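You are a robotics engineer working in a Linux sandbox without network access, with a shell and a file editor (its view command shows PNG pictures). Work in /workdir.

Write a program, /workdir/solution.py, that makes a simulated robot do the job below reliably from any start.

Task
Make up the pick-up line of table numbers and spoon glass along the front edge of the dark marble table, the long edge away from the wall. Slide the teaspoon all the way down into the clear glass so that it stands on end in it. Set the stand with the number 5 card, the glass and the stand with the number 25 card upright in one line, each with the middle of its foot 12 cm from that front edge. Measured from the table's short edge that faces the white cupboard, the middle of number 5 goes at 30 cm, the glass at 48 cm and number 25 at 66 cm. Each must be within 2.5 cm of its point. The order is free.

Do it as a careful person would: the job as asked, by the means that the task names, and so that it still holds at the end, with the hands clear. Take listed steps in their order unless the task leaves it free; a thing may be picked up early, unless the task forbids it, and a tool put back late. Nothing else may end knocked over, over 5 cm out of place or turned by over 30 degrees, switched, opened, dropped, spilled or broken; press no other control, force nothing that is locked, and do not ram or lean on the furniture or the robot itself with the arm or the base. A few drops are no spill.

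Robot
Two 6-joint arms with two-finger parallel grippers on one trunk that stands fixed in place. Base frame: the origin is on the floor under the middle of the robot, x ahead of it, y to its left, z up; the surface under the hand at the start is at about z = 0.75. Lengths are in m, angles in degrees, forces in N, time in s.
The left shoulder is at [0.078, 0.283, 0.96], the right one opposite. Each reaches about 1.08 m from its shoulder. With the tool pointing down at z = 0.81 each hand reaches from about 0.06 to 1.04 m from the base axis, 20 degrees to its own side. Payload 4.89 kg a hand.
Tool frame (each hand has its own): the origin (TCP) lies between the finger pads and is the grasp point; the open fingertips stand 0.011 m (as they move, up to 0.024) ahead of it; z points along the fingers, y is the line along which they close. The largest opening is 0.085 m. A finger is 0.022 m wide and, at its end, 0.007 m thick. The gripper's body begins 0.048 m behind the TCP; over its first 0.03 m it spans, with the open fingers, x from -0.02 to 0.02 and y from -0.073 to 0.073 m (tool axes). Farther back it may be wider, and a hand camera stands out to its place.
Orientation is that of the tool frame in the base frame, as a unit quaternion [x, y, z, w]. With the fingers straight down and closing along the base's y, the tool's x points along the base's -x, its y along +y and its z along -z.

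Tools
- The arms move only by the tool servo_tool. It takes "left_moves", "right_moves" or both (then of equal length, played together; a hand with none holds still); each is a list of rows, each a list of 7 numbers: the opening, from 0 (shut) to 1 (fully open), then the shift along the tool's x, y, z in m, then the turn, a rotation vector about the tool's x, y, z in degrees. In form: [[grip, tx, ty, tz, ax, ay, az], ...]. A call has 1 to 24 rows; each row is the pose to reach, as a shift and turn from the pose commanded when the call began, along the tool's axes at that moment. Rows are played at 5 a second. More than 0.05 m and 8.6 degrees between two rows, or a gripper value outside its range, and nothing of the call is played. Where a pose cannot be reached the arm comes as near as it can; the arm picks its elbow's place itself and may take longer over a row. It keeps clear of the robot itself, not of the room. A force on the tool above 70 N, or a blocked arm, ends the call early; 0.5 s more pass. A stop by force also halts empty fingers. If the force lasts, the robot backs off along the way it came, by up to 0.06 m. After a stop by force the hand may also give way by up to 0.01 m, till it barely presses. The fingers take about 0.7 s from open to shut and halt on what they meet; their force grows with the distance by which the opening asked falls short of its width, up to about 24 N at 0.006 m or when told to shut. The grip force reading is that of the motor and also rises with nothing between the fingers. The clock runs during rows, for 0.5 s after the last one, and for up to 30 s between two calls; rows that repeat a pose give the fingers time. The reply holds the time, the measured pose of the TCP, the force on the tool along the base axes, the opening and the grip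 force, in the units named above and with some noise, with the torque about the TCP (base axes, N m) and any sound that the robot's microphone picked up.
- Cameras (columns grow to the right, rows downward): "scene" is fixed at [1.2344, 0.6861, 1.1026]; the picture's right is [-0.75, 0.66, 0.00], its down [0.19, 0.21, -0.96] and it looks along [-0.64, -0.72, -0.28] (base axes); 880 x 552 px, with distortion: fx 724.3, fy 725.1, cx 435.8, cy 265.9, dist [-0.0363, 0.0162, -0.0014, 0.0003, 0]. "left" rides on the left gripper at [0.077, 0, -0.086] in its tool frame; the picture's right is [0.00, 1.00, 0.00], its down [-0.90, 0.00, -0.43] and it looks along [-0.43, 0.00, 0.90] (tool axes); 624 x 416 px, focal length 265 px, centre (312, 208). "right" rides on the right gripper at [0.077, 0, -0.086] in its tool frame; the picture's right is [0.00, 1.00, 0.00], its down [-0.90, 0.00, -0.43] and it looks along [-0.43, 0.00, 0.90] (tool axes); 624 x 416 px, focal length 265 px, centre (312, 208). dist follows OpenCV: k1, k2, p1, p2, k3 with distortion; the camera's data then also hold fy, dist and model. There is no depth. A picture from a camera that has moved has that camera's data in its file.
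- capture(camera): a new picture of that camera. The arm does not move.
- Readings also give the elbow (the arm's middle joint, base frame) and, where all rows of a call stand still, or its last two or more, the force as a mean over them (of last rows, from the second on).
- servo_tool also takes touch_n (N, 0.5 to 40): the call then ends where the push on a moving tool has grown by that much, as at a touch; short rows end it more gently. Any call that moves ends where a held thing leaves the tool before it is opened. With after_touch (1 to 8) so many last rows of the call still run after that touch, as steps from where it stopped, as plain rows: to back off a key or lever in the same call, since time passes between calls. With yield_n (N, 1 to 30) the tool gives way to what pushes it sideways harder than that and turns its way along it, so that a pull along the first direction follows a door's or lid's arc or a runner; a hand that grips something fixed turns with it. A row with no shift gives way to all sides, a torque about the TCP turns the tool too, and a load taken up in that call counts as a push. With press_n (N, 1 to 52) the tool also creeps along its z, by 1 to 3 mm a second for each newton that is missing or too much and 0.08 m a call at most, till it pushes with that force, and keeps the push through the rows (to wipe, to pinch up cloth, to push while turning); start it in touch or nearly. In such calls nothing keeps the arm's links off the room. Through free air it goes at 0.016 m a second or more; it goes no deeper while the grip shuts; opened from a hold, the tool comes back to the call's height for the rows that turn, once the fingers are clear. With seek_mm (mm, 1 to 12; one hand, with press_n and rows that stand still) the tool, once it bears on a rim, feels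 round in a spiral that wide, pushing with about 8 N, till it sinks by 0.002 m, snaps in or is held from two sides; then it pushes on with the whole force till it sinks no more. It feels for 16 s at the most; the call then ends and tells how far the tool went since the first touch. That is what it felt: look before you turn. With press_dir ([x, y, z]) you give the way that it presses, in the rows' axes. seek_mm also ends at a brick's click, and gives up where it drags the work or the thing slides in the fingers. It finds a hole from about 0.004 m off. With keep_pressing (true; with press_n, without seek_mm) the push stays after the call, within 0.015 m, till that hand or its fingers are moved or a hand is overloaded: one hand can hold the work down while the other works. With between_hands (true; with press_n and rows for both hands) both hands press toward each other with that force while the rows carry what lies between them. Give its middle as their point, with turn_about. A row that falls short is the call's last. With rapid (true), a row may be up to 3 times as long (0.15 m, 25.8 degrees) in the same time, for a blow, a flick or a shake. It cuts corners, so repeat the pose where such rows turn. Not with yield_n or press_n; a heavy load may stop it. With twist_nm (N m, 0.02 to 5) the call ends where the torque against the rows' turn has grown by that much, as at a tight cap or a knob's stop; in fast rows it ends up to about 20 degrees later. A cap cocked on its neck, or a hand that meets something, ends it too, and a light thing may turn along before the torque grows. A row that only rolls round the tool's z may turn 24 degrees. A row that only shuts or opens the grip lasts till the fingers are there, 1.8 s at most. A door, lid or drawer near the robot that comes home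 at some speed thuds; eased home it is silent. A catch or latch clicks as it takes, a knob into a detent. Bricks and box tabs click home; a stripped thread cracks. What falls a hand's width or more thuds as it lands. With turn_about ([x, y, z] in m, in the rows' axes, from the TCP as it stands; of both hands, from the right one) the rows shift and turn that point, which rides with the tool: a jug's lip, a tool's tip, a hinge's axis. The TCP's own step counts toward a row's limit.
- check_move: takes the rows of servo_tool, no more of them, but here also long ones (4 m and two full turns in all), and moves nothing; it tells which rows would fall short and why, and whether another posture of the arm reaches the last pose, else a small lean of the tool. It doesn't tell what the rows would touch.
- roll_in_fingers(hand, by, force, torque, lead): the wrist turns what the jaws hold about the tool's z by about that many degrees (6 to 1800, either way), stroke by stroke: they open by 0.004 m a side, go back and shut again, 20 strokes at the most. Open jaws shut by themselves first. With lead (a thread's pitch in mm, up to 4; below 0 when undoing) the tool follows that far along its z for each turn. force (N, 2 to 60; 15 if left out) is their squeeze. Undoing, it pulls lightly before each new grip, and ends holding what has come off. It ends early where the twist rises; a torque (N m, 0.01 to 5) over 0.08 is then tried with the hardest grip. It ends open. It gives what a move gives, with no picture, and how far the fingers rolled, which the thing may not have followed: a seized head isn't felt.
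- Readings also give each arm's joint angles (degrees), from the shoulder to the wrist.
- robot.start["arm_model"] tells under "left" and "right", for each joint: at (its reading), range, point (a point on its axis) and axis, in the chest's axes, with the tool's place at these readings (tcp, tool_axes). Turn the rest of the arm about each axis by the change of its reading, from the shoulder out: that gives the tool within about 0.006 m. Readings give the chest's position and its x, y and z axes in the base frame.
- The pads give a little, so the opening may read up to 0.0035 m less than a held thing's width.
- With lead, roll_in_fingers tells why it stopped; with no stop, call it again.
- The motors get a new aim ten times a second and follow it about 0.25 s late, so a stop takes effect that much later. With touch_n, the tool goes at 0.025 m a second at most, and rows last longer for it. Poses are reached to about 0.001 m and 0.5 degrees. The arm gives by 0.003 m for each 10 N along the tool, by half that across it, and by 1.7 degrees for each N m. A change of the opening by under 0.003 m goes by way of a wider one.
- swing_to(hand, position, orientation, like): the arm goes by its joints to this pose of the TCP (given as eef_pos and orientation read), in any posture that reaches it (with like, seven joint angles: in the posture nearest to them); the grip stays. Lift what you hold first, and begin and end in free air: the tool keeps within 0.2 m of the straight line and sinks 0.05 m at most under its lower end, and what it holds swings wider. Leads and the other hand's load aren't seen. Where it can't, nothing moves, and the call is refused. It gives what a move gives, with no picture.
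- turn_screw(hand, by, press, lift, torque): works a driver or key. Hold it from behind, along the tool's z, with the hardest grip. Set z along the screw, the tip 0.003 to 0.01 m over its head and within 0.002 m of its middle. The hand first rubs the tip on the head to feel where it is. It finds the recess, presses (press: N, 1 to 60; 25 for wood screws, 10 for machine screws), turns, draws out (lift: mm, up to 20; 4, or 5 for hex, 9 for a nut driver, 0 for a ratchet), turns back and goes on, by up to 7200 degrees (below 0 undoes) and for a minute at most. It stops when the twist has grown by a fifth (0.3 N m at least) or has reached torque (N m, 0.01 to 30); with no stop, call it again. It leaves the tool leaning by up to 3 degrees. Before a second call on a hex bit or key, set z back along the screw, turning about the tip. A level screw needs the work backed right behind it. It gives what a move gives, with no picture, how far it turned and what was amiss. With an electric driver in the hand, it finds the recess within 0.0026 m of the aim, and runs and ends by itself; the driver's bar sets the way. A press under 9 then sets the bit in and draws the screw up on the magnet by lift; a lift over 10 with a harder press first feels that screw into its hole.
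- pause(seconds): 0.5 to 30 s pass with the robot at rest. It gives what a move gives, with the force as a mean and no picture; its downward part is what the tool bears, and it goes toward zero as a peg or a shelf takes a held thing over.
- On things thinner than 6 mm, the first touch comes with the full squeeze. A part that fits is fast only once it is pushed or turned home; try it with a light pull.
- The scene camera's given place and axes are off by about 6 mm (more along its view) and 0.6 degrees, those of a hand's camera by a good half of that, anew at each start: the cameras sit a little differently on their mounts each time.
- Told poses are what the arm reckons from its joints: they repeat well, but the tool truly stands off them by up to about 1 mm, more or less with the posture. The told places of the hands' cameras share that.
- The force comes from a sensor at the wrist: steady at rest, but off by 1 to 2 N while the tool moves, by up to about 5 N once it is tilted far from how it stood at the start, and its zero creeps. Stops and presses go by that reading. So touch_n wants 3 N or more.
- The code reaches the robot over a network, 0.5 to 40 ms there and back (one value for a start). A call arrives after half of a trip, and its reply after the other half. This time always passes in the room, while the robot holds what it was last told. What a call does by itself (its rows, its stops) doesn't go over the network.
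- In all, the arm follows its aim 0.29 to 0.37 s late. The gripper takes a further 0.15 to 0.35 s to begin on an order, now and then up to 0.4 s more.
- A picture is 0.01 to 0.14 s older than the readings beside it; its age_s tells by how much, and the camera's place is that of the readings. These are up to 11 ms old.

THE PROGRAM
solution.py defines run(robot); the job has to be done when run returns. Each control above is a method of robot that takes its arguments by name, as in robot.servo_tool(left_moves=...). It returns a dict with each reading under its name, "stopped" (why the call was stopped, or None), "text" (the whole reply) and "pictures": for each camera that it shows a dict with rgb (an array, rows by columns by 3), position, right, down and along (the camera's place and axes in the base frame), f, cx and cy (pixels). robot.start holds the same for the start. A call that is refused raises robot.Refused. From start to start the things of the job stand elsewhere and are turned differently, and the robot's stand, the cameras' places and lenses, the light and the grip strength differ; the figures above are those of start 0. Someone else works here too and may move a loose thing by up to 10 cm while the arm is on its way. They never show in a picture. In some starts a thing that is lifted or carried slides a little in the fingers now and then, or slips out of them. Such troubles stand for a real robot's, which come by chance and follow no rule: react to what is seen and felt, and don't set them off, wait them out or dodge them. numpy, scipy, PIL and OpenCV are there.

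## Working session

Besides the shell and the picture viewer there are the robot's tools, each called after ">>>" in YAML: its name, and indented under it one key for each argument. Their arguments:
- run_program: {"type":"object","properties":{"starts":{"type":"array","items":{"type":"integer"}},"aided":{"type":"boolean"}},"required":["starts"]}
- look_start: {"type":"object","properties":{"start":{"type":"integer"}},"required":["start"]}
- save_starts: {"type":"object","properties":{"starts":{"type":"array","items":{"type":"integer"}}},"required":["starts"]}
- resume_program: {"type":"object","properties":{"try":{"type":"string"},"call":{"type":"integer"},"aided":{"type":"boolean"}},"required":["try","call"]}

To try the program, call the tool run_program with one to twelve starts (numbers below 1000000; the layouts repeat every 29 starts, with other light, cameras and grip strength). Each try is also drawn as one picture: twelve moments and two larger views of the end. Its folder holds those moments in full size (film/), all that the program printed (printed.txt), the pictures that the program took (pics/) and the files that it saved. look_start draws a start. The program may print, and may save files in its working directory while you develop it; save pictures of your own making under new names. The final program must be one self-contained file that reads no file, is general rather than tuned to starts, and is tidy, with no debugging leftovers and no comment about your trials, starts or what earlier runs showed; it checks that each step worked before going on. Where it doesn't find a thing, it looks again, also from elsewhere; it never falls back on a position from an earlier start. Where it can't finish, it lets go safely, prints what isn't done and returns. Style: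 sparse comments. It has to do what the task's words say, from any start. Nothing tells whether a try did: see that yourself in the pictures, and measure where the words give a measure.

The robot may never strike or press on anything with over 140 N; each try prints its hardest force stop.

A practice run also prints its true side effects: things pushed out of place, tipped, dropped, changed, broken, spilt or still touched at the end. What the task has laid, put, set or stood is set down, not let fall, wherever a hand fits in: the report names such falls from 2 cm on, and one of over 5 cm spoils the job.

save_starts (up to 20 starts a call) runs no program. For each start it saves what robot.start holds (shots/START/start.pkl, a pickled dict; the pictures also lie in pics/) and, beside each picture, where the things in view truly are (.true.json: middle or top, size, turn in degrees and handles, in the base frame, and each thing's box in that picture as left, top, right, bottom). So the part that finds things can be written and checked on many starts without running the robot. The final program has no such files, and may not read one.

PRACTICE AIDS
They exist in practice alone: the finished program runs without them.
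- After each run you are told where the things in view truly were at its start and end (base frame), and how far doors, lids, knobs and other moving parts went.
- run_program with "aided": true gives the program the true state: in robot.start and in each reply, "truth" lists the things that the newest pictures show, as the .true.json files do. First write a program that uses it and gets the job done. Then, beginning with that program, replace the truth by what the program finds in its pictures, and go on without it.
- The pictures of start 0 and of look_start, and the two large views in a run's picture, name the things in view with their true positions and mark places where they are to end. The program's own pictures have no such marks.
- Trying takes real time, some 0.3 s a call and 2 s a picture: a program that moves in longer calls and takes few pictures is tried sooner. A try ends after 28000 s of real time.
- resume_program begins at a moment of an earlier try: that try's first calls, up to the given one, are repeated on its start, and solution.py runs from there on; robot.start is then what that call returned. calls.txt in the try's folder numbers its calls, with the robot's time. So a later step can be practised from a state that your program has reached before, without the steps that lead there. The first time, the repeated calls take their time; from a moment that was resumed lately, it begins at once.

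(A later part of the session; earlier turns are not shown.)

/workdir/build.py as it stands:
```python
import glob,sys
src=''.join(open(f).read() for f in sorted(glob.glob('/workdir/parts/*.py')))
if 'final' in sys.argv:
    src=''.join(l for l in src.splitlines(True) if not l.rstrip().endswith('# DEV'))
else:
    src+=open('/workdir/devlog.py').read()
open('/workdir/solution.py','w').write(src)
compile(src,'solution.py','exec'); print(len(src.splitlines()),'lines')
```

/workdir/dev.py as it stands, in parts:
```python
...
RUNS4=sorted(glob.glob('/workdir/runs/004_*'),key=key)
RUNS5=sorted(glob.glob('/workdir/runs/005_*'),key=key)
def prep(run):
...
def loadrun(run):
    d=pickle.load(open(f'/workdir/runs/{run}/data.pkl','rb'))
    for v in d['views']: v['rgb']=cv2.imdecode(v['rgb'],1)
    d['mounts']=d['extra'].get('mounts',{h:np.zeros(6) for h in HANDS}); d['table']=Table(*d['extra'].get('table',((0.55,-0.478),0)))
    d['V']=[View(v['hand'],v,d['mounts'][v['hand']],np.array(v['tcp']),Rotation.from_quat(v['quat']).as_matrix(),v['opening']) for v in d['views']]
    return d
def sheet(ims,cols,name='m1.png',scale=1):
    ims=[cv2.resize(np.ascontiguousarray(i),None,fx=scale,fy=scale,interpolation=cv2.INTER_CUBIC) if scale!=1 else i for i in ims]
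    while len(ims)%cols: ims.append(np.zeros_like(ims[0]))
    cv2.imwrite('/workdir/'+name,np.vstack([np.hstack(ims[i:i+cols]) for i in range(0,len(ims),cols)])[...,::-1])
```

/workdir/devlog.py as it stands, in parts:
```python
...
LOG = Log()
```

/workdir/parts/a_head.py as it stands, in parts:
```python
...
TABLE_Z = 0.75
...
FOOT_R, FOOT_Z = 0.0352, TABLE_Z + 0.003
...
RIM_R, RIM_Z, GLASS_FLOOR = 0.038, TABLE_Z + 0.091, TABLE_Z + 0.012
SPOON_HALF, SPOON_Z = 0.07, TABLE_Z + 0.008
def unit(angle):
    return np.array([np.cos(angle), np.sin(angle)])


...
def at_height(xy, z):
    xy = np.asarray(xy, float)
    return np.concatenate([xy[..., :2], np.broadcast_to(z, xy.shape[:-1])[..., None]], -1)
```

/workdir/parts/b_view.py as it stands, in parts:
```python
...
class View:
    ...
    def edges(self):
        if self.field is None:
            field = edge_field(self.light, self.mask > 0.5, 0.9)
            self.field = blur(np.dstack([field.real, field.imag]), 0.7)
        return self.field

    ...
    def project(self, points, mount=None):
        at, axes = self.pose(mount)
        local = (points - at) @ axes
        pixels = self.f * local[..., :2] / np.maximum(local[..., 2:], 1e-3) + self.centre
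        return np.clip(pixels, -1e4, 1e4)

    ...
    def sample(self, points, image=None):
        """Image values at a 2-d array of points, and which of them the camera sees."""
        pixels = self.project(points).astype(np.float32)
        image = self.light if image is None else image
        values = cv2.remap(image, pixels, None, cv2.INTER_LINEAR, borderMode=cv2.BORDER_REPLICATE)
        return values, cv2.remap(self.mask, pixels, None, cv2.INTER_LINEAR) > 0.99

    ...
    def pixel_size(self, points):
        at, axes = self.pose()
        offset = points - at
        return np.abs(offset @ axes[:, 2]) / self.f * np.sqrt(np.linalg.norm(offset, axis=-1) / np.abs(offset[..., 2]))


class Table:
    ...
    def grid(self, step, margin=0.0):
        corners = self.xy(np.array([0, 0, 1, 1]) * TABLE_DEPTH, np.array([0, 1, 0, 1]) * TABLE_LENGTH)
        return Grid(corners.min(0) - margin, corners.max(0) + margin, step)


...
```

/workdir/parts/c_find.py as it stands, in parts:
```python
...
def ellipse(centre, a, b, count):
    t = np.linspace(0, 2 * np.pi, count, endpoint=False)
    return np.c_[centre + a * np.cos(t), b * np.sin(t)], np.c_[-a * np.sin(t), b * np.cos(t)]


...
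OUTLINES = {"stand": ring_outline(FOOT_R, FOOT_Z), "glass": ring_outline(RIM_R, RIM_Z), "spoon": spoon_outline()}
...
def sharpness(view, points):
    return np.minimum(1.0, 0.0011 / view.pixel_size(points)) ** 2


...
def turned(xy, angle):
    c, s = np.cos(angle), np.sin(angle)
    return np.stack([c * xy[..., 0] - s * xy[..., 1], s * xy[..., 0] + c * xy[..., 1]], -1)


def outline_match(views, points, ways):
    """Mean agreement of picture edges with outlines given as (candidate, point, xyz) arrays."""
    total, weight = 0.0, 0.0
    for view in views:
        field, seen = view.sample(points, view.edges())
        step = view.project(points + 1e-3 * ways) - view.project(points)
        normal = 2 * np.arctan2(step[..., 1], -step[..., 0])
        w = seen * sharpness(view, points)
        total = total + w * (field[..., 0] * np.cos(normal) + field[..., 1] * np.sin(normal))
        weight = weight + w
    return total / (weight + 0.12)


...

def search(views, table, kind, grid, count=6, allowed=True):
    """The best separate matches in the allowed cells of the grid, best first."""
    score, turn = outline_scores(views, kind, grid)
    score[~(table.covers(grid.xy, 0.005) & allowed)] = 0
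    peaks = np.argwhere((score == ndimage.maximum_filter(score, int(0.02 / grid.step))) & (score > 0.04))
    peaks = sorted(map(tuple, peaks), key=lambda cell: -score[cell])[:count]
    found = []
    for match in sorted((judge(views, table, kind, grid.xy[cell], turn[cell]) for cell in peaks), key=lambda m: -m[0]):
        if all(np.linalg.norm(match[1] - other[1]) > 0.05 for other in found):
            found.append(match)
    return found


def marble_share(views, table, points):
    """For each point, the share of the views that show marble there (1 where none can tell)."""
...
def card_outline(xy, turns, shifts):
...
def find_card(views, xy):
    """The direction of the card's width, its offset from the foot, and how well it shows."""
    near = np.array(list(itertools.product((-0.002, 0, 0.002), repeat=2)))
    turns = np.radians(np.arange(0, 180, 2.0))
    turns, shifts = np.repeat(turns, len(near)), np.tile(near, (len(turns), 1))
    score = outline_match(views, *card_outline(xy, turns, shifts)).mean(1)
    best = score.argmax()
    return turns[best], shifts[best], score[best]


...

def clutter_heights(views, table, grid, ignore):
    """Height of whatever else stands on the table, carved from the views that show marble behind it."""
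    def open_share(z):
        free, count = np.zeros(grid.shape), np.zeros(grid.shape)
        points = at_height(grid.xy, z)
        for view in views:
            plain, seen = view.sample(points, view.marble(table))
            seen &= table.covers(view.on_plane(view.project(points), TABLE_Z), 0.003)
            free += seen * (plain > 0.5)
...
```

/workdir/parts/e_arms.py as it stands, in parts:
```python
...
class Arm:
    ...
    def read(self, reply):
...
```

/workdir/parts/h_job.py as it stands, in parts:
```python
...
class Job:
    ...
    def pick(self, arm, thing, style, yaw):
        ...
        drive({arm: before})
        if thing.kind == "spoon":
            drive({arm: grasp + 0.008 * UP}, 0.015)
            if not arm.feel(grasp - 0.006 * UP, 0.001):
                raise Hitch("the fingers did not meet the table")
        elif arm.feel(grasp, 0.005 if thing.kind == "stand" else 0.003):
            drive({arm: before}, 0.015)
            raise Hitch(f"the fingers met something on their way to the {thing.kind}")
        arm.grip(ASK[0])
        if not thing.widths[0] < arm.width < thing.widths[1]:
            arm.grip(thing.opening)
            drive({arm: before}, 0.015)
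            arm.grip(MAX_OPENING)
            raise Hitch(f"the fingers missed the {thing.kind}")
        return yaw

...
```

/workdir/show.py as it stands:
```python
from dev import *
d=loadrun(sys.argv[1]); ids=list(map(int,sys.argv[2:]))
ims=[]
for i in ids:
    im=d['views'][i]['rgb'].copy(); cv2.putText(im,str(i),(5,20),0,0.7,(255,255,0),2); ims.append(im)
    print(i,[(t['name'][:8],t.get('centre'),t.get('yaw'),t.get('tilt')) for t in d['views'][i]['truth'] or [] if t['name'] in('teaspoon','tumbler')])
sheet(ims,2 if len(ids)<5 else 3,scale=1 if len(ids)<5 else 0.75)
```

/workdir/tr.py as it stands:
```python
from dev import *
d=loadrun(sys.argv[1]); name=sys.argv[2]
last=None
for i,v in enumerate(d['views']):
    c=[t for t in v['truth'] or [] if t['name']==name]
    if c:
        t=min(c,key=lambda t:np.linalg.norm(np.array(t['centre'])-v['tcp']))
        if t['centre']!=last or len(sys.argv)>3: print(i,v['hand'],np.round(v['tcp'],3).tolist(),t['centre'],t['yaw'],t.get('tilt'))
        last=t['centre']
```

```bash
cd /workdir; python tr.py 010_start19 teaspoon x | sed -n 2,9p; echo;  python tr.py 010_start2 teaspoon x | sed -n 16,40p; echo; python tr.py 010_start1 teaspoon x | sed -n 15,22p; echo; python tr.py 010_start9 teaspoon x | sed -n 34,42p; sed -n 1,22p runs/010_start19/log.txt | cut -c1-110 | tail -16
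```

```text
1 left [0.62, 0.3, 1.12] [0.669, 0.216, 0.757] -27.0 0
2 right [0.644, 0.228, 0.999] [0.669, 0.216, 0.757] -27.0 0
3 right [0.644, 0.229, 0.891] [0.669, 0.216, 0.757] -27.0 0
4 right [0.644, 0.228, 0.819] [0.669, 0.216, 0.757] -27.0 0
5 right [0.644, 0.23, 1.0] [0.714, 0.183, 0.757] -28.0 5
6 right [0.69, 0.196, 1.0] [0.714, 0.183, 0.757] -28.0 5
7 right [0.689, 0.197, 0.89] [0.714, 0.183, 0.757] -28.0 5
8 right [0.69, 0.197, 0.82] [0.714, 0.183, 0.757] -28.0 5

15 left [0.658, 0.345, 1.019] [0.658, 0.345, 0.757] -117.0 0
16 left [0.671, 0.37, 1.0] [0.658, 0.345, 0.757] -117.0 0
17 left [0.671, 0.37, 0.89] [0.658, 0.345, 0.757] -117.0 0
18 left [0.671, 0.37, 0.82] [0.658, 0.345, 0.757] -117.0 0
19 left [0.67, 0.37, 0.804] [0.675, 0.38, 0.786] -118.0 6
20 left [0.758, 0.063, 0.979] [0.777, 0.07, 0.984] -164.0 72
21 left [0.67, 0.37, 0.804] [0.675, 0.38, 0.786] -118.0 5
22 left [0.658, 0.345, 1.019] [0.676, 0.38, 0.757] -117.0 0
23 left [0.689, 0.405, 1.0] [0.676, 0.38, 0.757] -117.0 0
24 left [0.688, 0.405, 0.89] [0.676, 0.38, 0.757] -117.0 0
25 left [0.689, 0.405, 0.82] [0.676, 0.38, 0.757] -117.0 0
26 left [0.688, 0.405, 0.804] [0.675, 0.38, 0.786] -117.0 1
27 left [0.677, 0.381, 1.019] [0.745, 0.048, 0.817] 84.0 54

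14 left [0.624, 0.261, 0.806] [0.605, 0.239, 0.787] -130.0 3
15 left [0.605, 0.238, 1.02] [0.605, 0.238, 0.757] -130.0 5
16 left [0.623, 0.26, 1.0] [0.605, 0.238, 0.757] -130.0 5
17 left [0.624, 0.259, 0.89] [0.605, 0.238, 0.757] -130.0 5
18 left [0.623, 0.259, 0.82] [0.617, 0.185, 0.757] -135.0 13
19 left [0.636, 0.206, 1.0] [0.624, 0.139, 0.757] -133.0 13
20 right [0.643, 0.16, 0.999] [0.624, 0.139, 0.757] -133.0 13
21 right [0.642, 0.159, 0.89] [0.624, 0.139, 0.757] -133.0 13

33 left [0.886, 0.189, 0.804] [0.863, 0.173, 0.787] -146.0 13
34 left [0.861, 0.176, 1.02] [0.863, 0.172, 0.757] -146.0 13
35 left [0.886, 0.188, 1.001] [0.863, 0.172, 0.757] -146.0 13
36 left [0.886, 0.188, 0.89] [0.863, 0.172, 0.757] -146.0 13
37 left [0.886, 0.188, 0.82] [0.845, 0.222, 0.757] -146.0 2
38 left [0.868, 0.238, 1.0] [0.837, 0.241, 0.757] -144.0 0
39 left [0.86, 0.257, 1.0] [0.837, 0.241, 0.757] -144.0 0
40 left [0.86, 0.258, 0.89] [0.837, 0.241, 0.757] -144.0 0
41 left [0.859, 0.258, 0.82] [0.837, 0.241, 0.757] -144.0 0
  t7.9 l 0.4795 0.5393 1.1290 y0.2 t-0.0 w0.0851 g0.0 F[0.2, 0.4, 0.2] M[-0.06, 0.01, 0.01]   
  t11.5 r 0.6315 0.0144 1.0600 y76.4 t0.7 w0.0851 g0.0 F[0.1, -0.6, 0.1] M[0.09, -0.01, -0.01]   
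  t15.2 r 0.6437 0.2284 0.9990 y153.3 t-4.0 w0.0851 g0.0 F[0.1, -0.1, 0.5] M[0.04, 0.01, 0.01]   
 view 2 right
  t17.1 r 0.6444 0.2286 0.8909 y152.7 t-4.2 w0.0851 g0.1 F[0.0, -0.2, 0.6] M[0.05, 0.01, 0.01]   
 view 3 right
  t18.7 r 0.6442 0.2283 0.8194 y153.3 t-4.1 w0.0851 g0.0 F[-0.1, -0.2, 0.4] M[0.04, -0.01, 0.0]   
 view 4 right
  t20.2 r 0.6441 0.2298 0.8203 y153.2 t-3.8 w0.0235 g0.0 F[-0.3, -0.2, 0.3] M[0.04, -0.05, -0.02]   
  t22.0 r 0.6440 0.2282 0.7828 y152.8 t-4.2 w0.0235 g0.0 F[-0.2, -0.3, 0.9] M[0.06, -0.01, 0.01]   
  t25.0 r 0.6438 0.2283 0.7744 y152.8 t-4.1 w0.0235 g0.1 F[-0.2, -0.5, 0.9] M[0.08, -0.02, 0.01] {'touch_n': 3
  t26.6 r 0.6437 0.2282 0.7744 y152.8 t-4.1 w0.0000 g30.9 F[-0.1, -0.2, 0.2] M[0.03, -0.01, 0.01]   
  t28.2 r 0.6438 0.2282 0.7744 y152.8 t-4.1 w0.0241 g0.0 F[-0.2, -0.5, 0.4] M[0.08, -0.01, 0.0]   
  t30.3 r 0.6442 0.2288 0.8201 y153.3 t-3.6 w0.0241 g0.2 F[-0.4, -0.4, 0.1] M[0.08, -0.06, -0.02]   
  t32.5 r 0.6442 0.2288 0.8201 y153.3 t-3.6 w0.0851 g0.0 F[-0.2, -0.3, 0.1] M[0.05, -0.03, -0.02]   
  t35.3 r 0.6435 0.2295 1.0001 y152.8 t-4.1 w0.0851 g0.0 F[-0.3, -0.3, 0.0] M[0.05, -0.04, -0.03]   
```

```bash
cd /workdir; sed -i 's/arm.grip(ASK\[0\])/arm.grip(0.0)/' parts/h_job.py; python build.py
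```

```text
1337 lines
```

>>> run_program:
  starts: [1,14,19,0]
  aided: true

```text
start 1: the program ran to its end; ended at 224 s after 116 calls; force stops 0; side effects: none; picture: runs/011_start1/film.png
truly, at the start (base frame, m): teaspoon middle [0.606, 0.237, 0.757], turned -130.0 degrees; glass top [0.855, 0.226, 0.762], turned 170.0 degrees; tumbler middle [0.855, 0.226, 0.796], turned 170.0 degrees; dark marble table top [0.901, 0.124, 0.75], turned -90.0 degrees; table number middle [0.756, 0.454, 0.855], turned 173.0 degrees; table number middle [0.778, -0.249, 0.855], turned 20.0 degrees
truly, at the end (base frame, m): teaspoon middle [0.682, 0.001, 0.817], turned -167.0 degrees; glass top [0.669, -0.001, 0.762], turned 170.0 degrees; tumbler middle [0.669, -0.001, 0.796], turned 170.0 degrees; dark marble table top [0.901, 0.124, 0.75], turned -90.0 degrees; table number middle [0.671, 0.181, 0.855], turned 174.0 degrees; table number middle [0.671, -0.177, 0.855], turned 20.0 degrees
truly, parts that move: spray bottle trigger turns from 0 (shut) to 20 (open) degrees: -0 at the start, -0 to -0 on the way, -0 at the end
Trying again: the stand is not where it was

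start 14: the program ran to its end; ended at 212 s after 110 calls; force stops 0; side effects: none; picture: runs/011_start14/film.png
truly, at the start (base frame, m): teaspoon middle [0.692, 0.077, 0.757], turned -119.0 degrees; glass top [0.931, 0.259, 0.762], turned 163.0 degrees; tumbler middle [0.931, 0.259, 0.796], turned 163.0 degrees; dark marble table top [0.951, 0.074, 0.75], turned -90.0 degrees; table number middle [0.746, 0.52, 0.855], turned -55.0 degrees; table number middle [0.748, -0.309, 0.855], turned -98.0 degrees; standing paper napkin middle [0.999, -0.14, 0.84], its own corners [[0.998, -0.108, 0.79], [1.003, -0.172, 0.79], [1.005, -0.182, 0.888], [0.992, -0.099, 0.888]], 8% lying open; full napkin box middle [1.0, -0.14, 0.785], turned -82.0 degrees; full napkin box base middle [1.0, -0.14, 0.757], turned -82.0 degrees
truly, at the end (base frame, m): teaspoon middle [0.727, -0.038, 0.817], turned -118.0 degrees; glass top [0.721, -0.049, 0.762], turned 163.0 degrees; tumbler middle [0.721, -0.049, 0.796], turned 163.0 degrees; dark marble table top [0.951, 0.074, 0.75], turned -90.0 degrees; table number middle [0.723, 0.132, 0.855], turned -54.0 degrees; table number middle [0.723, -0.229, 0.855], turned -98.0 degrees

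start 19: the program ran to its end; ended at 234 s after 118 calls; force stops 0; side effects: none; picture: runs/011_start19/film.png
truly, at the start (base frame, m): teaspoon middle [0.669, 0.216, 0.757], turned -27.0 degrees; glass top [0.676, 0.025, 0.762], turned 173.0 degrees; tumbler middle [0.676, 0.025, 0.796], turned 173.0 degrees; dark marble table top [0.901, 0.074, 0.75], turned -90.0 degrees; table number middle [0.717, 0.374, 0.855], turned 81.0 degrees; table number middle [0.617, -0.3, 0.855], turned -96.0 degrees
truly, at the end (base frame, m): teaspoon middle [0.663, -0.037, 0.817], turned -56.0 degrees; glass top [0.67, -0.048, 0.762], turned 175.0 degrees; tumbler middle [0.67, -0.048, 0.796], turned 175.0 degrees; dark marble table top [0.901, 0.074, 0.75], turned -90.0 degrees; table number middle [0.674, 0.131, 0.855], turned 79.0 degrees; table number middle [0.673, -0.23, 0.855], turned -96.0 degrees
truly, parts that move: spray bottle trigger turns from 0 (shut) to 20 (open) degrees: -0 at the start, -0 to -0 on the way, -0 at the end
Trying again: the stand is not where it was

start 0: the program ran to its end; ended at 218 s after 109 calls; force stops 0; side effects: none; picture: runs/011_start0/film.png
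truly, at the start (base frame, m): teaspoon middle [0.728, -0.017, 0.757], turned -119.0 degrees; glass top [0.989, 0.191, 0.762], turned -61.0 degrees; tumbler middle [0.989, 0.191, 0.796], turned -61.0 degrees; dark marble table top [0.951, 0.124, 0.75], turned -90.0 degrees; table number middle [0.633, 0.168, 0.855], turned -158.0 degrees; table number middle [0.721, -0.309, 0.855], turned -180.0 degrees; standing paper napkin middle [0.999, -0.09, 0.84], its own corners [[0.998, -0.058, 0.79], [1.003, -0.122, 0.79], [1.005, -0.132, 0.888], [0.992, -0.049, 0.888]], 8% lying open
truly, at the end (base frame, m): teaspoon middle [0.729, 0.011, 0.817], turned -132.0 degrees; glass top [0.721, 0.0, 0.762], turned 10.0 degrees; tumbler middle [0.721, 0.0, 0.796], turned 10.0 degrees; dark marble table top [0.951, 0.124, 0.75], turned -90.0 degrees; table number middle [0.723, 0.182, 0.855], turned -158.0 degrees; table number middle [0.722, -0.178, 0.855], turned -179.0 degrees
```

```bash
cd /workdir; grep -n 'PLAN\|found\|touch' runs/011_start1/log.txt | cut -c1-175 | sed -n '8,60p'; grep -n ' view' runs/011_start1/log.txt | tail -22 | paste -s
```

```text
57:PLAN spoon [0.606 0.237] -> None cost 0.71 left tilt -4 yaw 50 -> [10. 68.] real 85
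60: found spoon 0.015  [0.53 off 0.3 err [ 0.3 -0.1] -0.4deg]
63: found spoon 0.015  [0.64 off 0.2 err [0.3 0.1] 0.0deg]
66: found spoon 0.015  [0.63 off 0.6 err [ 0.2 -0.5] -0.3deg]
69:  t90.2 l 0.6242 0.2579 0.7755 y49.6 t-4.0 w0.0246 g0.0 F[0.1, -0.2, 0.0] M[0.02, 0.0, 0.0] {'touch_n': 3.0} stopped in row 11 (left hand): the force on the tool changed by
78: found glass 0.015  [0.33 off 2.7 err [-0.6 -3.1]]
80:  t112.9 l 0.6756 -0.0020 0.8730 y10.1 t67.6 w0.0082 g44.1 F[0.7, 1.2, -0.3] M[-0.12, 0.03, -0.09] {'touch_n': 3.0}  
81:  t116.7 l 0.6755 -0.0022 0.8600 y10.1 t68.0 w0.0082 g43.8 F[0.5, 0.6, 0.4] M[-0.1, 0.03, -0.05] {'touch_n': 3.0} stopped in row 16 (left hand): the force on the tool chang
91:PLAN stand [ 0.777 -0.25 ] -> [ 0.67  -0.181] cost 0.23 right tilt 55 yaw 90 -> [90. 55.] real 137
94: found stand 0.015  [0.44 off 0.8 err [-0.7 -1.7]]
97: found stand 0.015  [0.53 off 0.6 err [-0.4 -2.2]]
100: found stand 0.015  [0.27 off 9.7 err [ -0.1 -11.9]]
101: found stand 0.14  [0.30 off 11.1 err [-0.4  8.9]] [0.23 off 69.5 err [ 21.5 -68.2]]
102:PLAN stand [ 0.778 -0.251] -> [ 0.67  -0.181] cost 0.23 right tilt 55 yaw 90 -> [90. 55.] real 145
105: found stand 0.015  [0.45 off 0.7 err [-1.1 -2.2]]
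108: found stand 0.015  [0.53 off 0.4 err [-0.8 -2.4]]
111: found stand 0.015  [0.36 off 2.4 err [ 0.4 -4.5]]
113:  t154.3 r 0.7777 -0.2573 0.8144 y89.7 t54.8 w0.0850 g0.1 F[-2.0, 1.7, 0.1] M[-0.16, -0.2, -0.25] {'touch_n': 3.0}  
119:  t165.3 r 0.6705 -0.1858 0.8143 y89.8 t55.1 w0.0035 g39.4 F[-1.9, 2.2, 0.4] M[-0.2, -0.18, -0.27] {'touch_n': 3.0} stopped in row 18 (right hand): the force on the tool c
123: found stand 0.015  [0.35 off 0.9 err [-0.7 -4.7]]
125:PLAN stand [0.755 0.453] -> [0.67  0.179] cost 0.36 left tilt 55 yaw -100 -> [-100.   55.] real 171
128: found stand 0.015  [0.49 off 0.1 err [-0.4 -0.8]]
131: found stand 0.015  [0.57 off 0.6 err [ 0.1 -0.4]]
134: found stand 0.015  [0.36 off 1.4 err [ 0.9 -1.6]]
136:  t189.2 l 0.7573 0.4563 0.8142 y-99.9 t55.1 w0.0850 g0.1 F[0.4, 0.1, -0.2] M[-0.04, 0.08, -0.01] {'touch_n': 3.0}  
142:  t201.7 l 0.6714 0.1832 0.8140 y-100.0 t55.1 w0.0035 g39.7 F[0.7, -0.2, 0.4] M[0.06, 0.08, -0.01] {'touch_n': 3.0} stopped in row 18 (left hand): the force on the tool ch
146: found stand 0.015  [0.27 off 1.6 err [ 0.3 -0.6]]
147: found stand 0.14  [0.28 off 91.9 err [-76.9  49.4]] [0.27 off 1.6 err [ 0.3 -0.6]]
77: view 24 right	82: view 25 left	83: view 26 right	87: view 27 left	88: view 28 right	93: view 29 right	96: view 30 right	99: view 31 right	104: view 32 right	107: view 33 right	110: view 34 right	116: view 35 right	118: view 36 right	122: view 37 right	127: view 38 left	130: view 39 left	133: view 40 left	139: view 41 left	141: view 42 left	145: view 43 left	150: view 44 right	152: view 45 right
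```

View /workdir/runs/011_start0/film.png

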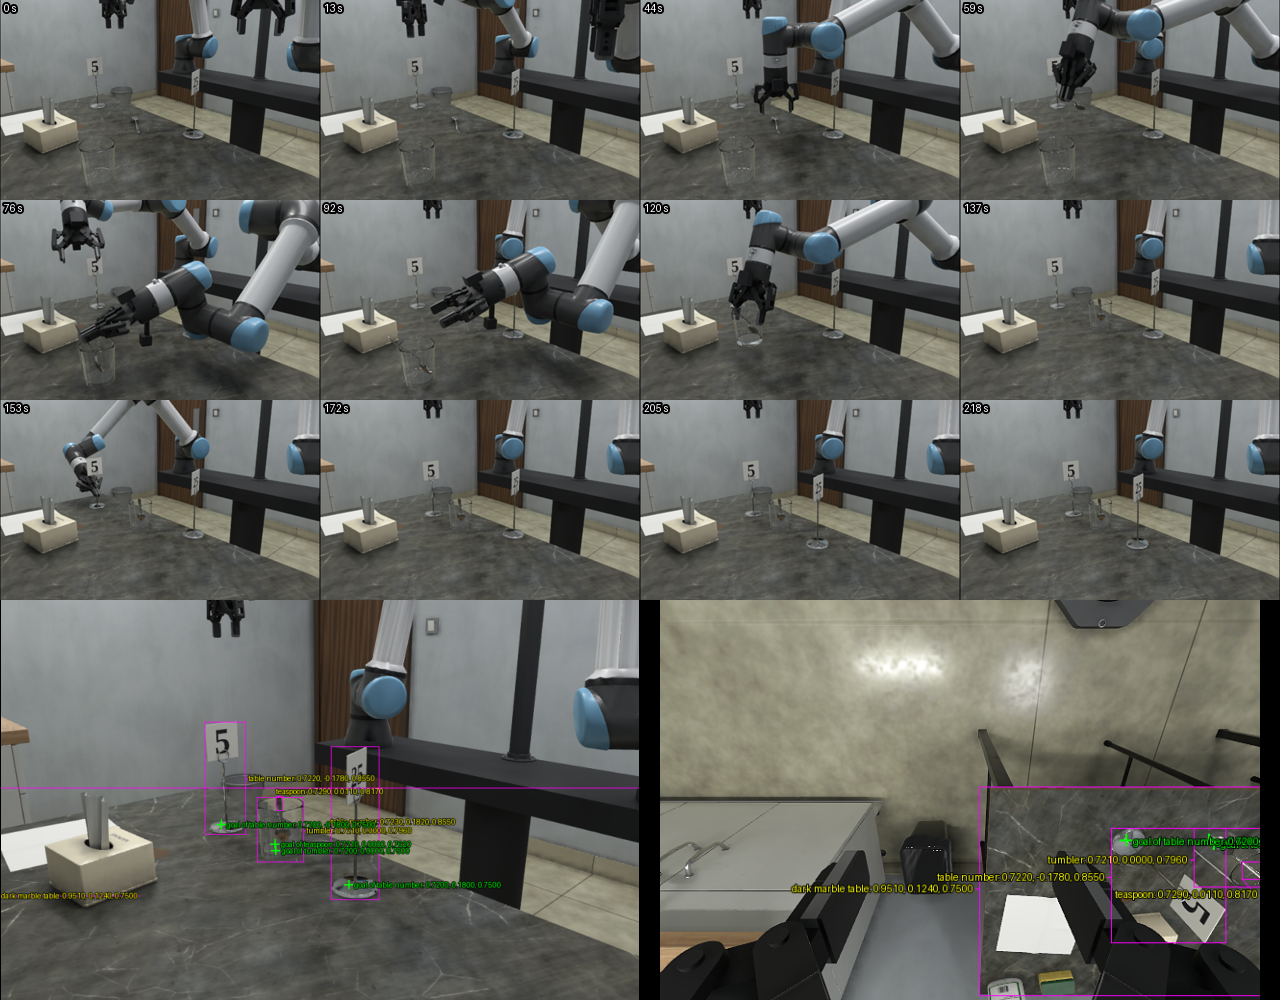

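```bash
cd /workdir; python show.py 011_start1 29 30 31 35 24 26 28 44 45 >/dev/null; cp m1.png m2.png; python show.py 011_start1 23 25 27 37
```

```text
23 [('teaspoon', [0.686, 0.001, 0.947], -171.0, 72), ('tumbler', [0.669, -0.001, 0.796], 170.0, 0)]
25 [('teaspoon', [0.683, 0.0, 0.828], -172.0, 72), ('tumbler', [0.669, -0.001, 0.796], 170.0, 0)]
27 [('teaspoon', [0.682, 0.001, 0.817], -167.0, 54), ('tumbler', [0.669, -0.001, 0.796], 170.0, 0)]
37 [('teaspoon', [0.682, 0.001, 0.817], -167.0, 54), ('tumbler', [0.669, -0.001, 0.796], 170.0, 0)]
```

View /workdir/m2.png

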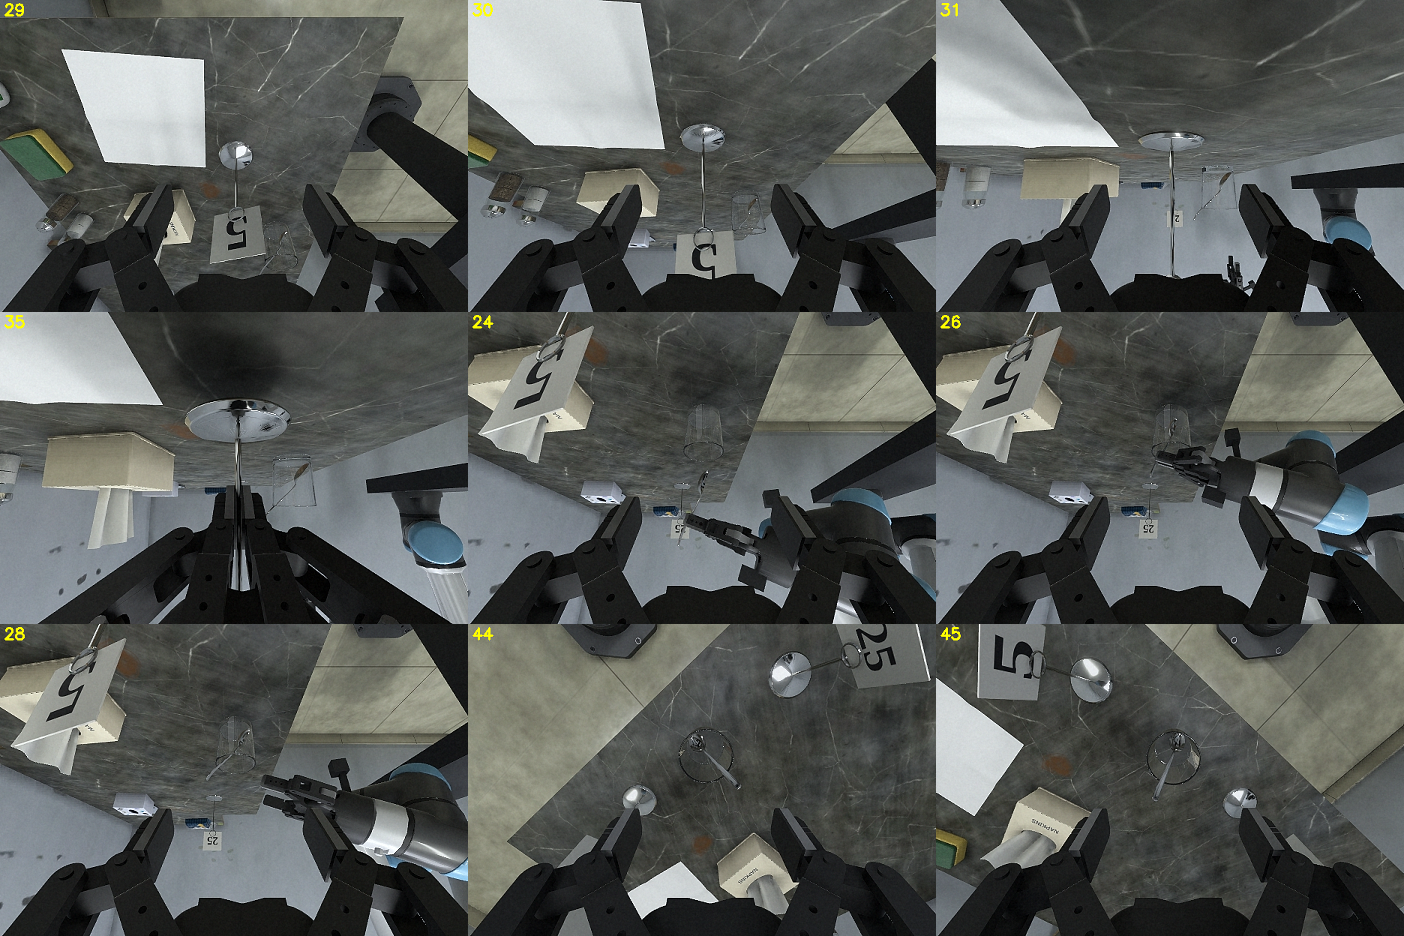

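View /workdir/m1.png

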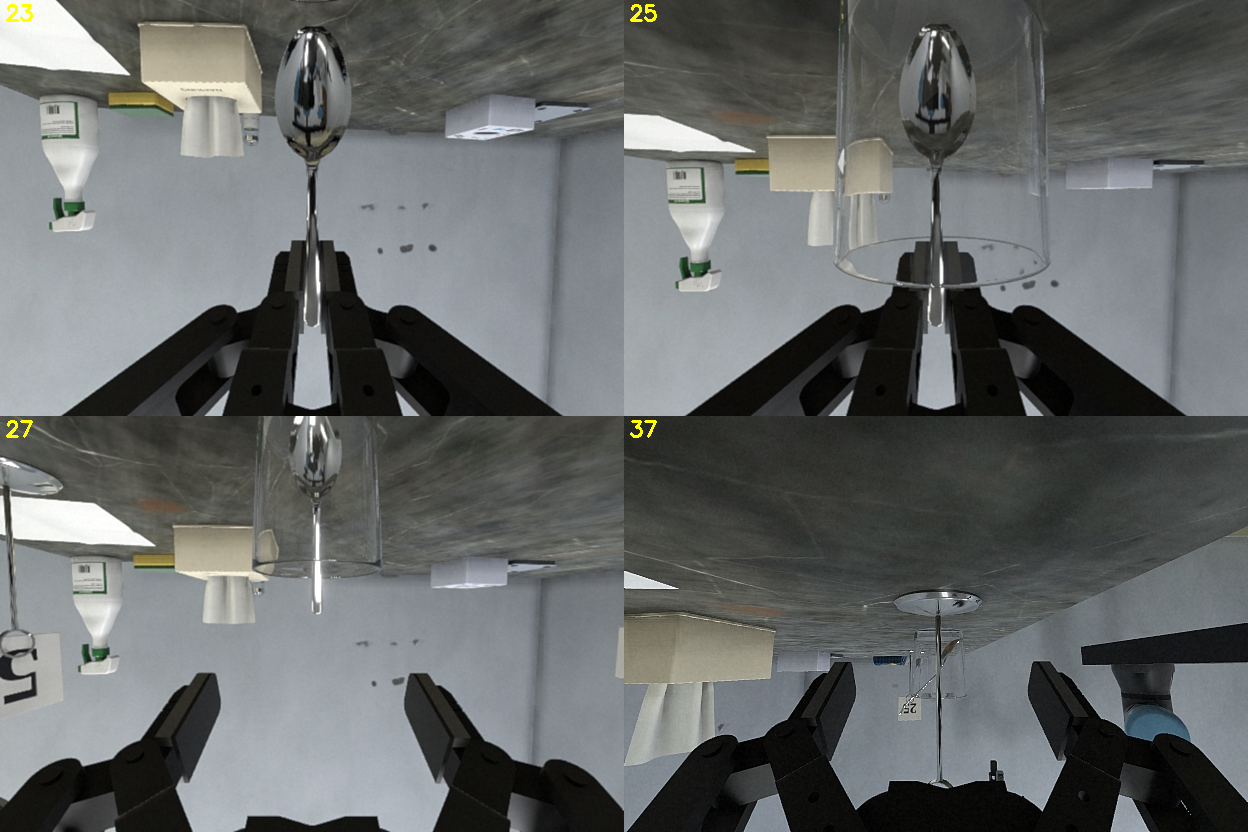

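```bash
cd /workdir; cat > t12.py <<'E'
from dev import *
ims=[]
for run,ids in (('011_start1',(30,31,35)),('011_start14',(33,34,35))):
    d=loadrun(run)
    for i in ids:
        v=d['V'][i]; t=min([t for t in d['views'][i]['truth'] if t['name']=='table number'],key=lambda t:np.linalg.norm(np.array(t['centre'])-v.tcp))
        c=np.array(t['centre']); z0=c[2]-0.105
        p=v.project(np.r_[c[:2],z0]); dist=np.linalg.norm(v.told_at-np.r_[c[:2],z0]); half=0.05*265/dist; S=230/half
        M=np.array([[S,0,230-S*p[0]],[0,S,130-S*p[1]]]); im=cv2.warpAffine(d['views'][i]['rgb'],M,(460,330),flags=cv2.INTER_CUBIC)
        for r,z,col in ((0.0355,0.0,(255,0,0)),(0.0352,0.003,(0,255,0)),(0.02,0.007,(0,128,255))):
            q=v.project(at_height(c[:2]+ellipse(0,r,r,24)[0],z0+z))
            for x,y in q: cv2.circle(im,(int(S*x+M[0,2]),int(S*y+M[1,2])),1,col,-1)
        ims.append(im)
sheet(ims,3)
E
python t12.py
```

```text
(no output)
```

View /workdir/m1.png

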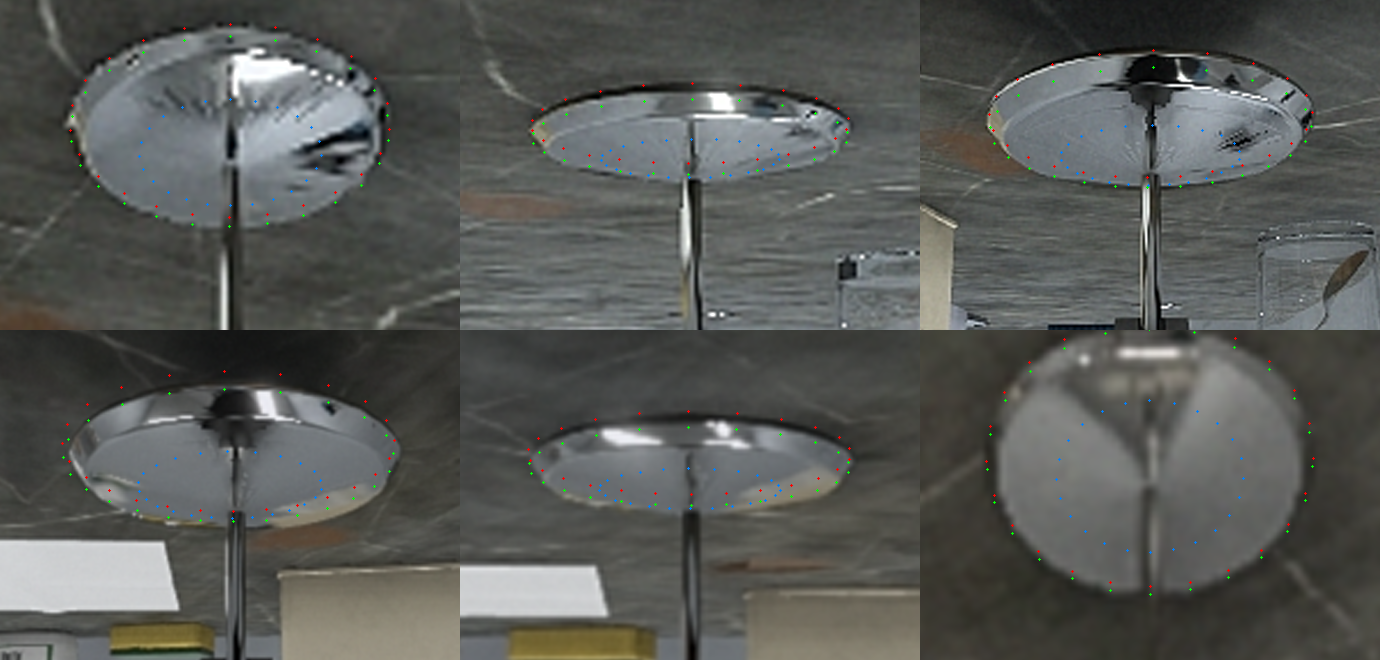

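```bash
cd /workdir; cp -r parts parts_v1; python - <<'E'
p='parts/b_view.py'; s=open(p).read()
s=s.replace('''        return np.abs(offset @ axes[:, 2]) / self.f * np.sqrt(np.linalg.norm(offset, axis=-1) / np.abs(offset[..., 2]))
''','''        steepness = np.abs(offset[..., 2]) / np.linalg.norm(offset, axis=-1)
        return np.abs(offset @ axes[:, 2]) / self.f / np.sqrt(np.maximum(steepness, 0.4)) + 1e-6
''')
open(p,'w').write(s)
p='parts/c_find.py'; s=open(p).read()
a=s.index('def outline_match'); b=s.index('def search(')
s=s[:a]+'''def outline_match(views, outline):
    """Agreement of picture edges with an outline: a function of the view that gives (candidate, point, xyz) places and ways."""
    total, weight = 0.0, 0.0
    for view in views:
        points, ways = outline(view)
        field, seen = view.sample(points, view.edges())
        step = view.project(points + 1e-3 * ways) - view.project(points)
        normal = 2 * np.arctan2(step[..., 1], -step[..., 0])
        w = seen * sharpness(view, points)
        total = total + w * (field[..., 0] * np.cos(normal) + field[..., 1] * np.sin(normal))
        weight = weight + w
    return total / (weight + 0.12)


def round_outline(kind, view, xy):
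    """The ring and the upright sides of a stand or the glass, as they show from one view."""
    points, way = OUTLINES[kind]
    sight = xy - view.told_at[:2]
    heading = np.arctan2(sight[1], sight[0])
    if kind == "stand":
        far = np.clip(3 * points[:, :2] @ unit(heading) / FOOT_R, 0, 1)
        points = at_height(points[:, :2] * (1 - 0.06 * far[:, None]), TABLE_Z + 0.0007 + 0.004 * far)
        z, radii = np.linspace(0.02, 0.1, 12), np.full(12, 0.0018)
    else:
        z, radii = np.linspace(0.01, 0.085, 12), np.linspace(0.0345, 0.0385, 12)
    sides = []
    for side in (-1, 1):
        angles = heading + side * np.arccos(-np.minimum(radii / np.linalg.norm(sight), 0.9))
        sides.append(at_height(radii[:, None] * unit(angles).T, TABLE_Z + z))
    return np.concatenate([points] + sides), np.r_[at_height(way, 0.0), np.tile([0.0, 0.0, 1.0], (24, 1))]


def spoon_match(views, middles, turns):
    """Agreement for each candidate spoon, given by its middle and its rotation from lying along x."""
    points, way = OUTLINES["spoon"]
    axes = np.swapaxes(turns.as_matrix(), 1, 2)
    outline = middles[:, None] + (points - [0.0, 0.0, SPOON_Z]) @ axes, at_height(way, 0.0) @ axes
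    match = outline_match(views, lambda view: outline)
    handle, bowl = match[:, :52].mean(1), match[:, 55:].mean(1)
    return match.mean(1), handle, bowl


def climb(score, start, steps, sizes):
    """Search a shrinking lattice for the parameters with the best score."""
    best = np.array(start, float)
    moves = np.array(list(itertools.product(*(range(-2, 3) if len(steps) < 4 else range(-1, 2) for _ in steps)))) * steps
    for size in sizes:
        scores = score(best + size * moves)
        best = best + size * moves[scores.argmax()]
    return scores.max(), best


def judge(views, table, kind, xy, turn):
    """Fit an outline near a first guess; gives its score, place and turn."""
    if kind == "spoon":
        def score(poses):
            whole, handle, bowl = spoon_match(views, at_height(poses, SPOON_Z), Rotation.from_euler("z", poses[:, 2:]))
            return (whole + np.minimum(handle, bowl)) / 2

        match, (*xy, turn) = climb(score, [*xy, turn], [1, 1, 25], (0.0012, 0.0005, 0.0002))
        beside = np.array([[s, side * (0.026 if s > 0.02 else 0.015)] for s in np.linspace(-0.07, 0.07, 12) for side in (-1, 1)])
        beside = turned(beside, turn)
    else:
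        def score(places):
            def outline(view):
                points, ways = round_outline(kind, view, places.mean(0))
                return points + at_height(places, 0.0)[:, None], ways
            return outline_match(views, outline).mean(1)

        match, xy = climb(score, xy, [1, 1], (0.002, 0.0007, 0.0002))
        beside = ellipse(0.0, *[0.048 if kind == "stand" else 0.025] * 2, 24)[0]
    share = marble_share(views, table, at_height(xy + beside, TABLE_Z)).mean()
    LOG.parts = match, share  # DEV
    return match * (0.4 + 0.6 * share), np.array(xy), turn


'''+s[b:]
s=s.replace('''    score = outline_match(views, *card_outline(xy, turns, shifts)).mean(1)
''','''    outline = card_outline(xy, turns, shifts)
    score = outline_match(views, lambda view: outline).mean(1)
''')
s=s.replace('''    return np.c_[centre + a * np.cos(t), b * np.sin(t)], np.c_[-a * np.sin(t), b * np.cos(t)]
''','''    way = np.c_[-a * np.sin(t), b * np.cos(t)]
    return np.c_[centre + a * np.cos(t), b * np.sin(t)], way / np.linalg.norm(way, axis=1, keepdims=True)
''')
s=s.replace('''def clutter_heights(''','''def find_leaning_spoon(views, xy):
    """Score and direction of a spoon whose tip is on the glass's floor and whose handle rests on the rim."""
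    def score(poses):
        toward, back, aside = poses.T
        tip = at_height(xy + turned(np.c_[-back, aside], toward), GLASS_FLOOR)
        shaft = at_height(xy + (RIM_R - 0.002) * unit(toward).T, RIM_Z) - tip
        shaft /= np.linalg.norm(shaft, axis=1, keepdims=True)
        turns = Rotation.from_euler("ZY", np.c_[np.arctan2(-shaft[:, 1], -shaft[:, 0]), np.arcsin(shaft[:, 2])])
        whole, handle, _ = spoon_match(views, tip + SPOON_HALF * shaft, turns)
        return (whole + handle) / 2

    poses = np.array(list(itertools.product(np.radians(np.arange(0, 360, 2.0)), (0.0, 0.01, 0.02, 0.028), (-0.008, 0.0, 0.008))))
    match, best = climb(score, poses[score(poses).argmax()], [0.015, 0.002, 0.002], (1, 0.4))
    return match, best[0]


def find_held_spoon(view, middle, turn):
    """Score, tip and bowl's way (tool axes) of a spoon that may have slid or swung from where it was gripped."""
    pivot = np.array([0.0, 0.0, middle[2]])
    tool = Rotation.from_matrix(view.tool_axes)

    def place(poses):
        swing = Rotation.from_euler("zxy", np.c_[poses[:, 3], np.zeros(len(poses)), poses[:, 1]])
        return pivot + swing.apply(middle - pivot + poses[:, :1] * turn.apply([1.0, 0, 0])) + np.outer(poses[:, 2], [0, 1, 0]), swing * turn

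    def score(poses):
        middles, turns = place(poses)
        whole, _, bowl = spoon_match([view], view.tcp + tool.apply(middles), tool * turns)
        return (whole + bowl) / 2

    poses = np.array(list(itertools.product(np.arange(-0.02, 0.031, 0.0015), np.radians(np.arange(-60, 21, 2.5)), [0.0], np.radians(np.arange(-4, 4.1, 1.0)))))
    match, best = climb(score, poses[score(poses).argmax()], [0.001, 0.02, 0.0004, 0.006], (1, 1, 1, 0.5, 0.5))
    middles, turns = place(best[None])
    way = turns.apply([1.0, 0.0, 0.0])[0]
    return match, middles[0] + SPOON_HALF * way, way


def clutter_heights(''')
open(p,'w').write(s)
E
echo "exec(open('/workdir/devlog.py').read())" >> dev.py
cat > t13.py <<'E'
from dev import *
def truth_xy(d,name): return [np.array(t['centre'][:2]) for k,t in d['truth'].items() if k.startswith(name)]
for r in (RUNS4+RUNS5)[int(sys.argv[1])::2]:
    d=prep(r); t=d['table']; g=t.grid(0.0015,0.04); out=r.split('/')[-1]
    for kind,name in (('stand','table number'),('glass','tumbler'),('spoon','teaspoon')):
        f=search(d['V'],t,kind,g,12); tr=truth_xy(d,name)
        err=lambda m:min(np.linalg.norm(m[1]-x) for x in tr)
        good=[m for m in f if err(m)<0.01]; bad=[m for m in f if err(m)>=0.01]
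        out+=f' | {kind} '
        for m in good+bad[:1]:
            judge(d['V'],t,kind,m[1],m[2]); out+=f"{'T' if err(m)<.01 else 'f'}{m[0]:.2f}(s{LOG.parts[1]:.1f}"+(f' e{err(m)*1e3:.1f}) ' if err(m)<.01 else ') ')
    print(out,flush=True)
E
(OMP_NUM_THREADS=1 python t13.py 0 > o1.txt 2>&1 &  OMP_NUM_THREADS=1 python t13.py 1 > o2.txt 2>&1; wait); cat o1.txt o2.txt
```

```text
004_start0 | stand T0.54(s1.0 e2.7) T0.53(s0.9 e2.4) f0.15(s1.0)  | glass T0.47(s1.0 e1.7) f0.20(s1.0)  | spoon T0.52(s1.0 e2.7) f0.23(s0.4) 
004_start2 | stand T0.57(s1.0 e3.6) T0.54(s1.0 e4.0) f0.23(s1.0)  | glass T0.54(s1.0 e2.6) f0.20(s1.0)  | spoon T0.51(s1.0 e4.4) f0.23(s0.6) 
004_start8 | stand T0.67(s1.0 e0.9) T0.58(s1.0 e1.1) f0.17(s1.0)  | glass T0.50(s1.0 e1.5) f0.23(s1.0)  | spoon T0.59(s1.0 e1.2) f0.25(s0.8) 
004_start16 | stand T0.58(s1.0 e1.5) T0.56(s0.9 e1.2) f0.18(s1.0)  | glass T0.45(s1.0 e1.0) f0.23(s1.0)  | spoon T0.54(s1.0 e2.0) f0.23(s0.8) 
004_start21 | stand T0.60(s1.0 e6.9) T0.46(s1.0 e6.9) f0.15(s0.9)  | glass T0.52(s1.0 e7.5) f0.20(s1.0)  | spoon T0.53(s1.0 e7.4) f0.24(s0.7) 
004_start25 | stand T0.59(s1.0 e1.1) T0.54(s1.0 e1.4) f0.17(s0.9)  | glass T0.37(s1.0 e0.9) f0.19(s1.0)  | spoon T0.46(s1.0 e1.0) f0.24(s0.8) 
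005_start4 | stand T0.55(s1.0 e2.2) T0.53(s1.0 e0.4) f0.20(s1.0)  | glass T0.48(s1.0 e2.9) f0.27(s1.0)  | spoon T0.42(s1.0 e1.0) f0.25(s0.8) 
005_start10 | stand T0.52(s1.0 e0.2) T0.52(s1.0 e0.6) f0.17(s1.0)  | glass T0.44(s1.0 e1.4) f0.27(s1.0)  | spoon T0.55(s1.0 e0.6) f0.26(s0.7) 
005_start15 | stand T0.60(s1.0 e3.0) T0.58(s1.0 e1.1) f0.22(s1.0)  | glass T0.54(s1.0 e2.3) f0.27(s1.0)  | spoon T0.59(s1.0 e2.4) f0.24(s0.9) 
005_start25 | stand T0.55(s1.0 e0.5) T0.54(s1.0 e1.4) f0.18(s0.9)  | glass T0.43(s1.0 e0.5) f0.24(s1.0)  | spoon T0.48(s1.0 e0.5) f0.26(s0.8) 
005_start29 | stand T0.58(s1.0 e1.6) T0.58(s1.0 e1.5) f0.14(s0.6)  | glass T0.47(s1.0 e0.4) f0.27(s1.0)  | spoon T0.49(s1.0 e0.7) f0.25(s0.8) 
004_start1 | stand T0.59(s1.0 e0.5) T0.56(s1.0 e1.0) f0.21(s1.0)  | glass T0.52(s1.0 e1.2) f0.20(s1.0)  | spoon T0.53(s1.0 e1.4) f0.25(s0.7) 
004_start3 | stand T0.56(s1.0 e1.5) T0.52(s1.0 e1.7) f0.20(s1.0)  | glass T0.50(s1.0 e3.0) f0.22(s1.0)  | spoon T0.63(s1.0 e1.1) f0.23(s0.5) 
004_start12 | stand T0.59(s1.0 e0.9) T0.56(s1.0 e0.5) f0.18(s1.0)  | glass T0.48(s1.0 e2.1) f0.17(s1.0)  | spoon T0.61(s1.0 e1.3) f0.23(s0.4) 
004_start17 | stand T0.60(s1.0 e0.6) T0.56(s1.0 e0.3) f0.18(s1.0)  | glass T0.53(s1.0 e2.6) f0.21(s1.0)  | spoon T0.45(s1.0 e0.8) f0.23(s0.7) 
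004_start24 | stand T0.62(s1.0 e0.7) T0.60(s1.0 e1.2) f0.18(s1.0)  | glass T0.45(s1.0 e2.2) f0.19(s1.0)  | spoon T0.53(s1.0 e0.9) f0.24(s0.6) 
004_start26 | stand T0.53(s1.0 e0.7) T0.49(s1.0 e0.7) f0.23(s1.0)  | glass T0.57(s1.0 e1.0) f0.22(s1.0)  | spoon T0.61(s1.0 e1.3) f0.24(s0.8) 
005_start7 | stand T0.59(s1.0 e2.1) T0.54(s0.9 e0.2) f0.17(s1.0)  | glass T0.57(s1.0 e2.8) f0.26(s1.0)  | spoon T0.49(s1.0 e0.9) f0.24(s0.8) 
005_start12 | stand T0.55(s0.9 e1.5) T0.55(s1.0 e1.6) f0.17(s1.0)  | glass T0.48(s1.0 e2.0) f0.23(s1.0)  | spoon T0.63(s1.0 e1.0) f0.23(s0.7) 
005_start20 | stand T0.62(s1.0 e0.6) T0.59(s1.0 e0.7) f0.16(s0.6)  | glass T0.43(s1.0 e0.5) f0.25(s1.0)  | spoon T0.63(s1.0 e0.5) f0.29(s0.6) 
005_start27 | stand T0.62(s1.0 e0.6) T0.57(s1.0 e0.1) f0.19(s1.0)  | glass T0.50(s1.0 e2.5) f0.23(s1.0)  | spoon T0.59(s1.0 e0.4) f0.33(s0.8) 
005_start46 | stand T0.63(s1.0 e0.8) T0.60(s1.0 e0.6) f0.25(s1.0)  | glass T0.46(s0.9 e1.1) f0.26(s1.0)  | spoon T0.45(s1.0 e1.1) f0.25(s1.0) 
```

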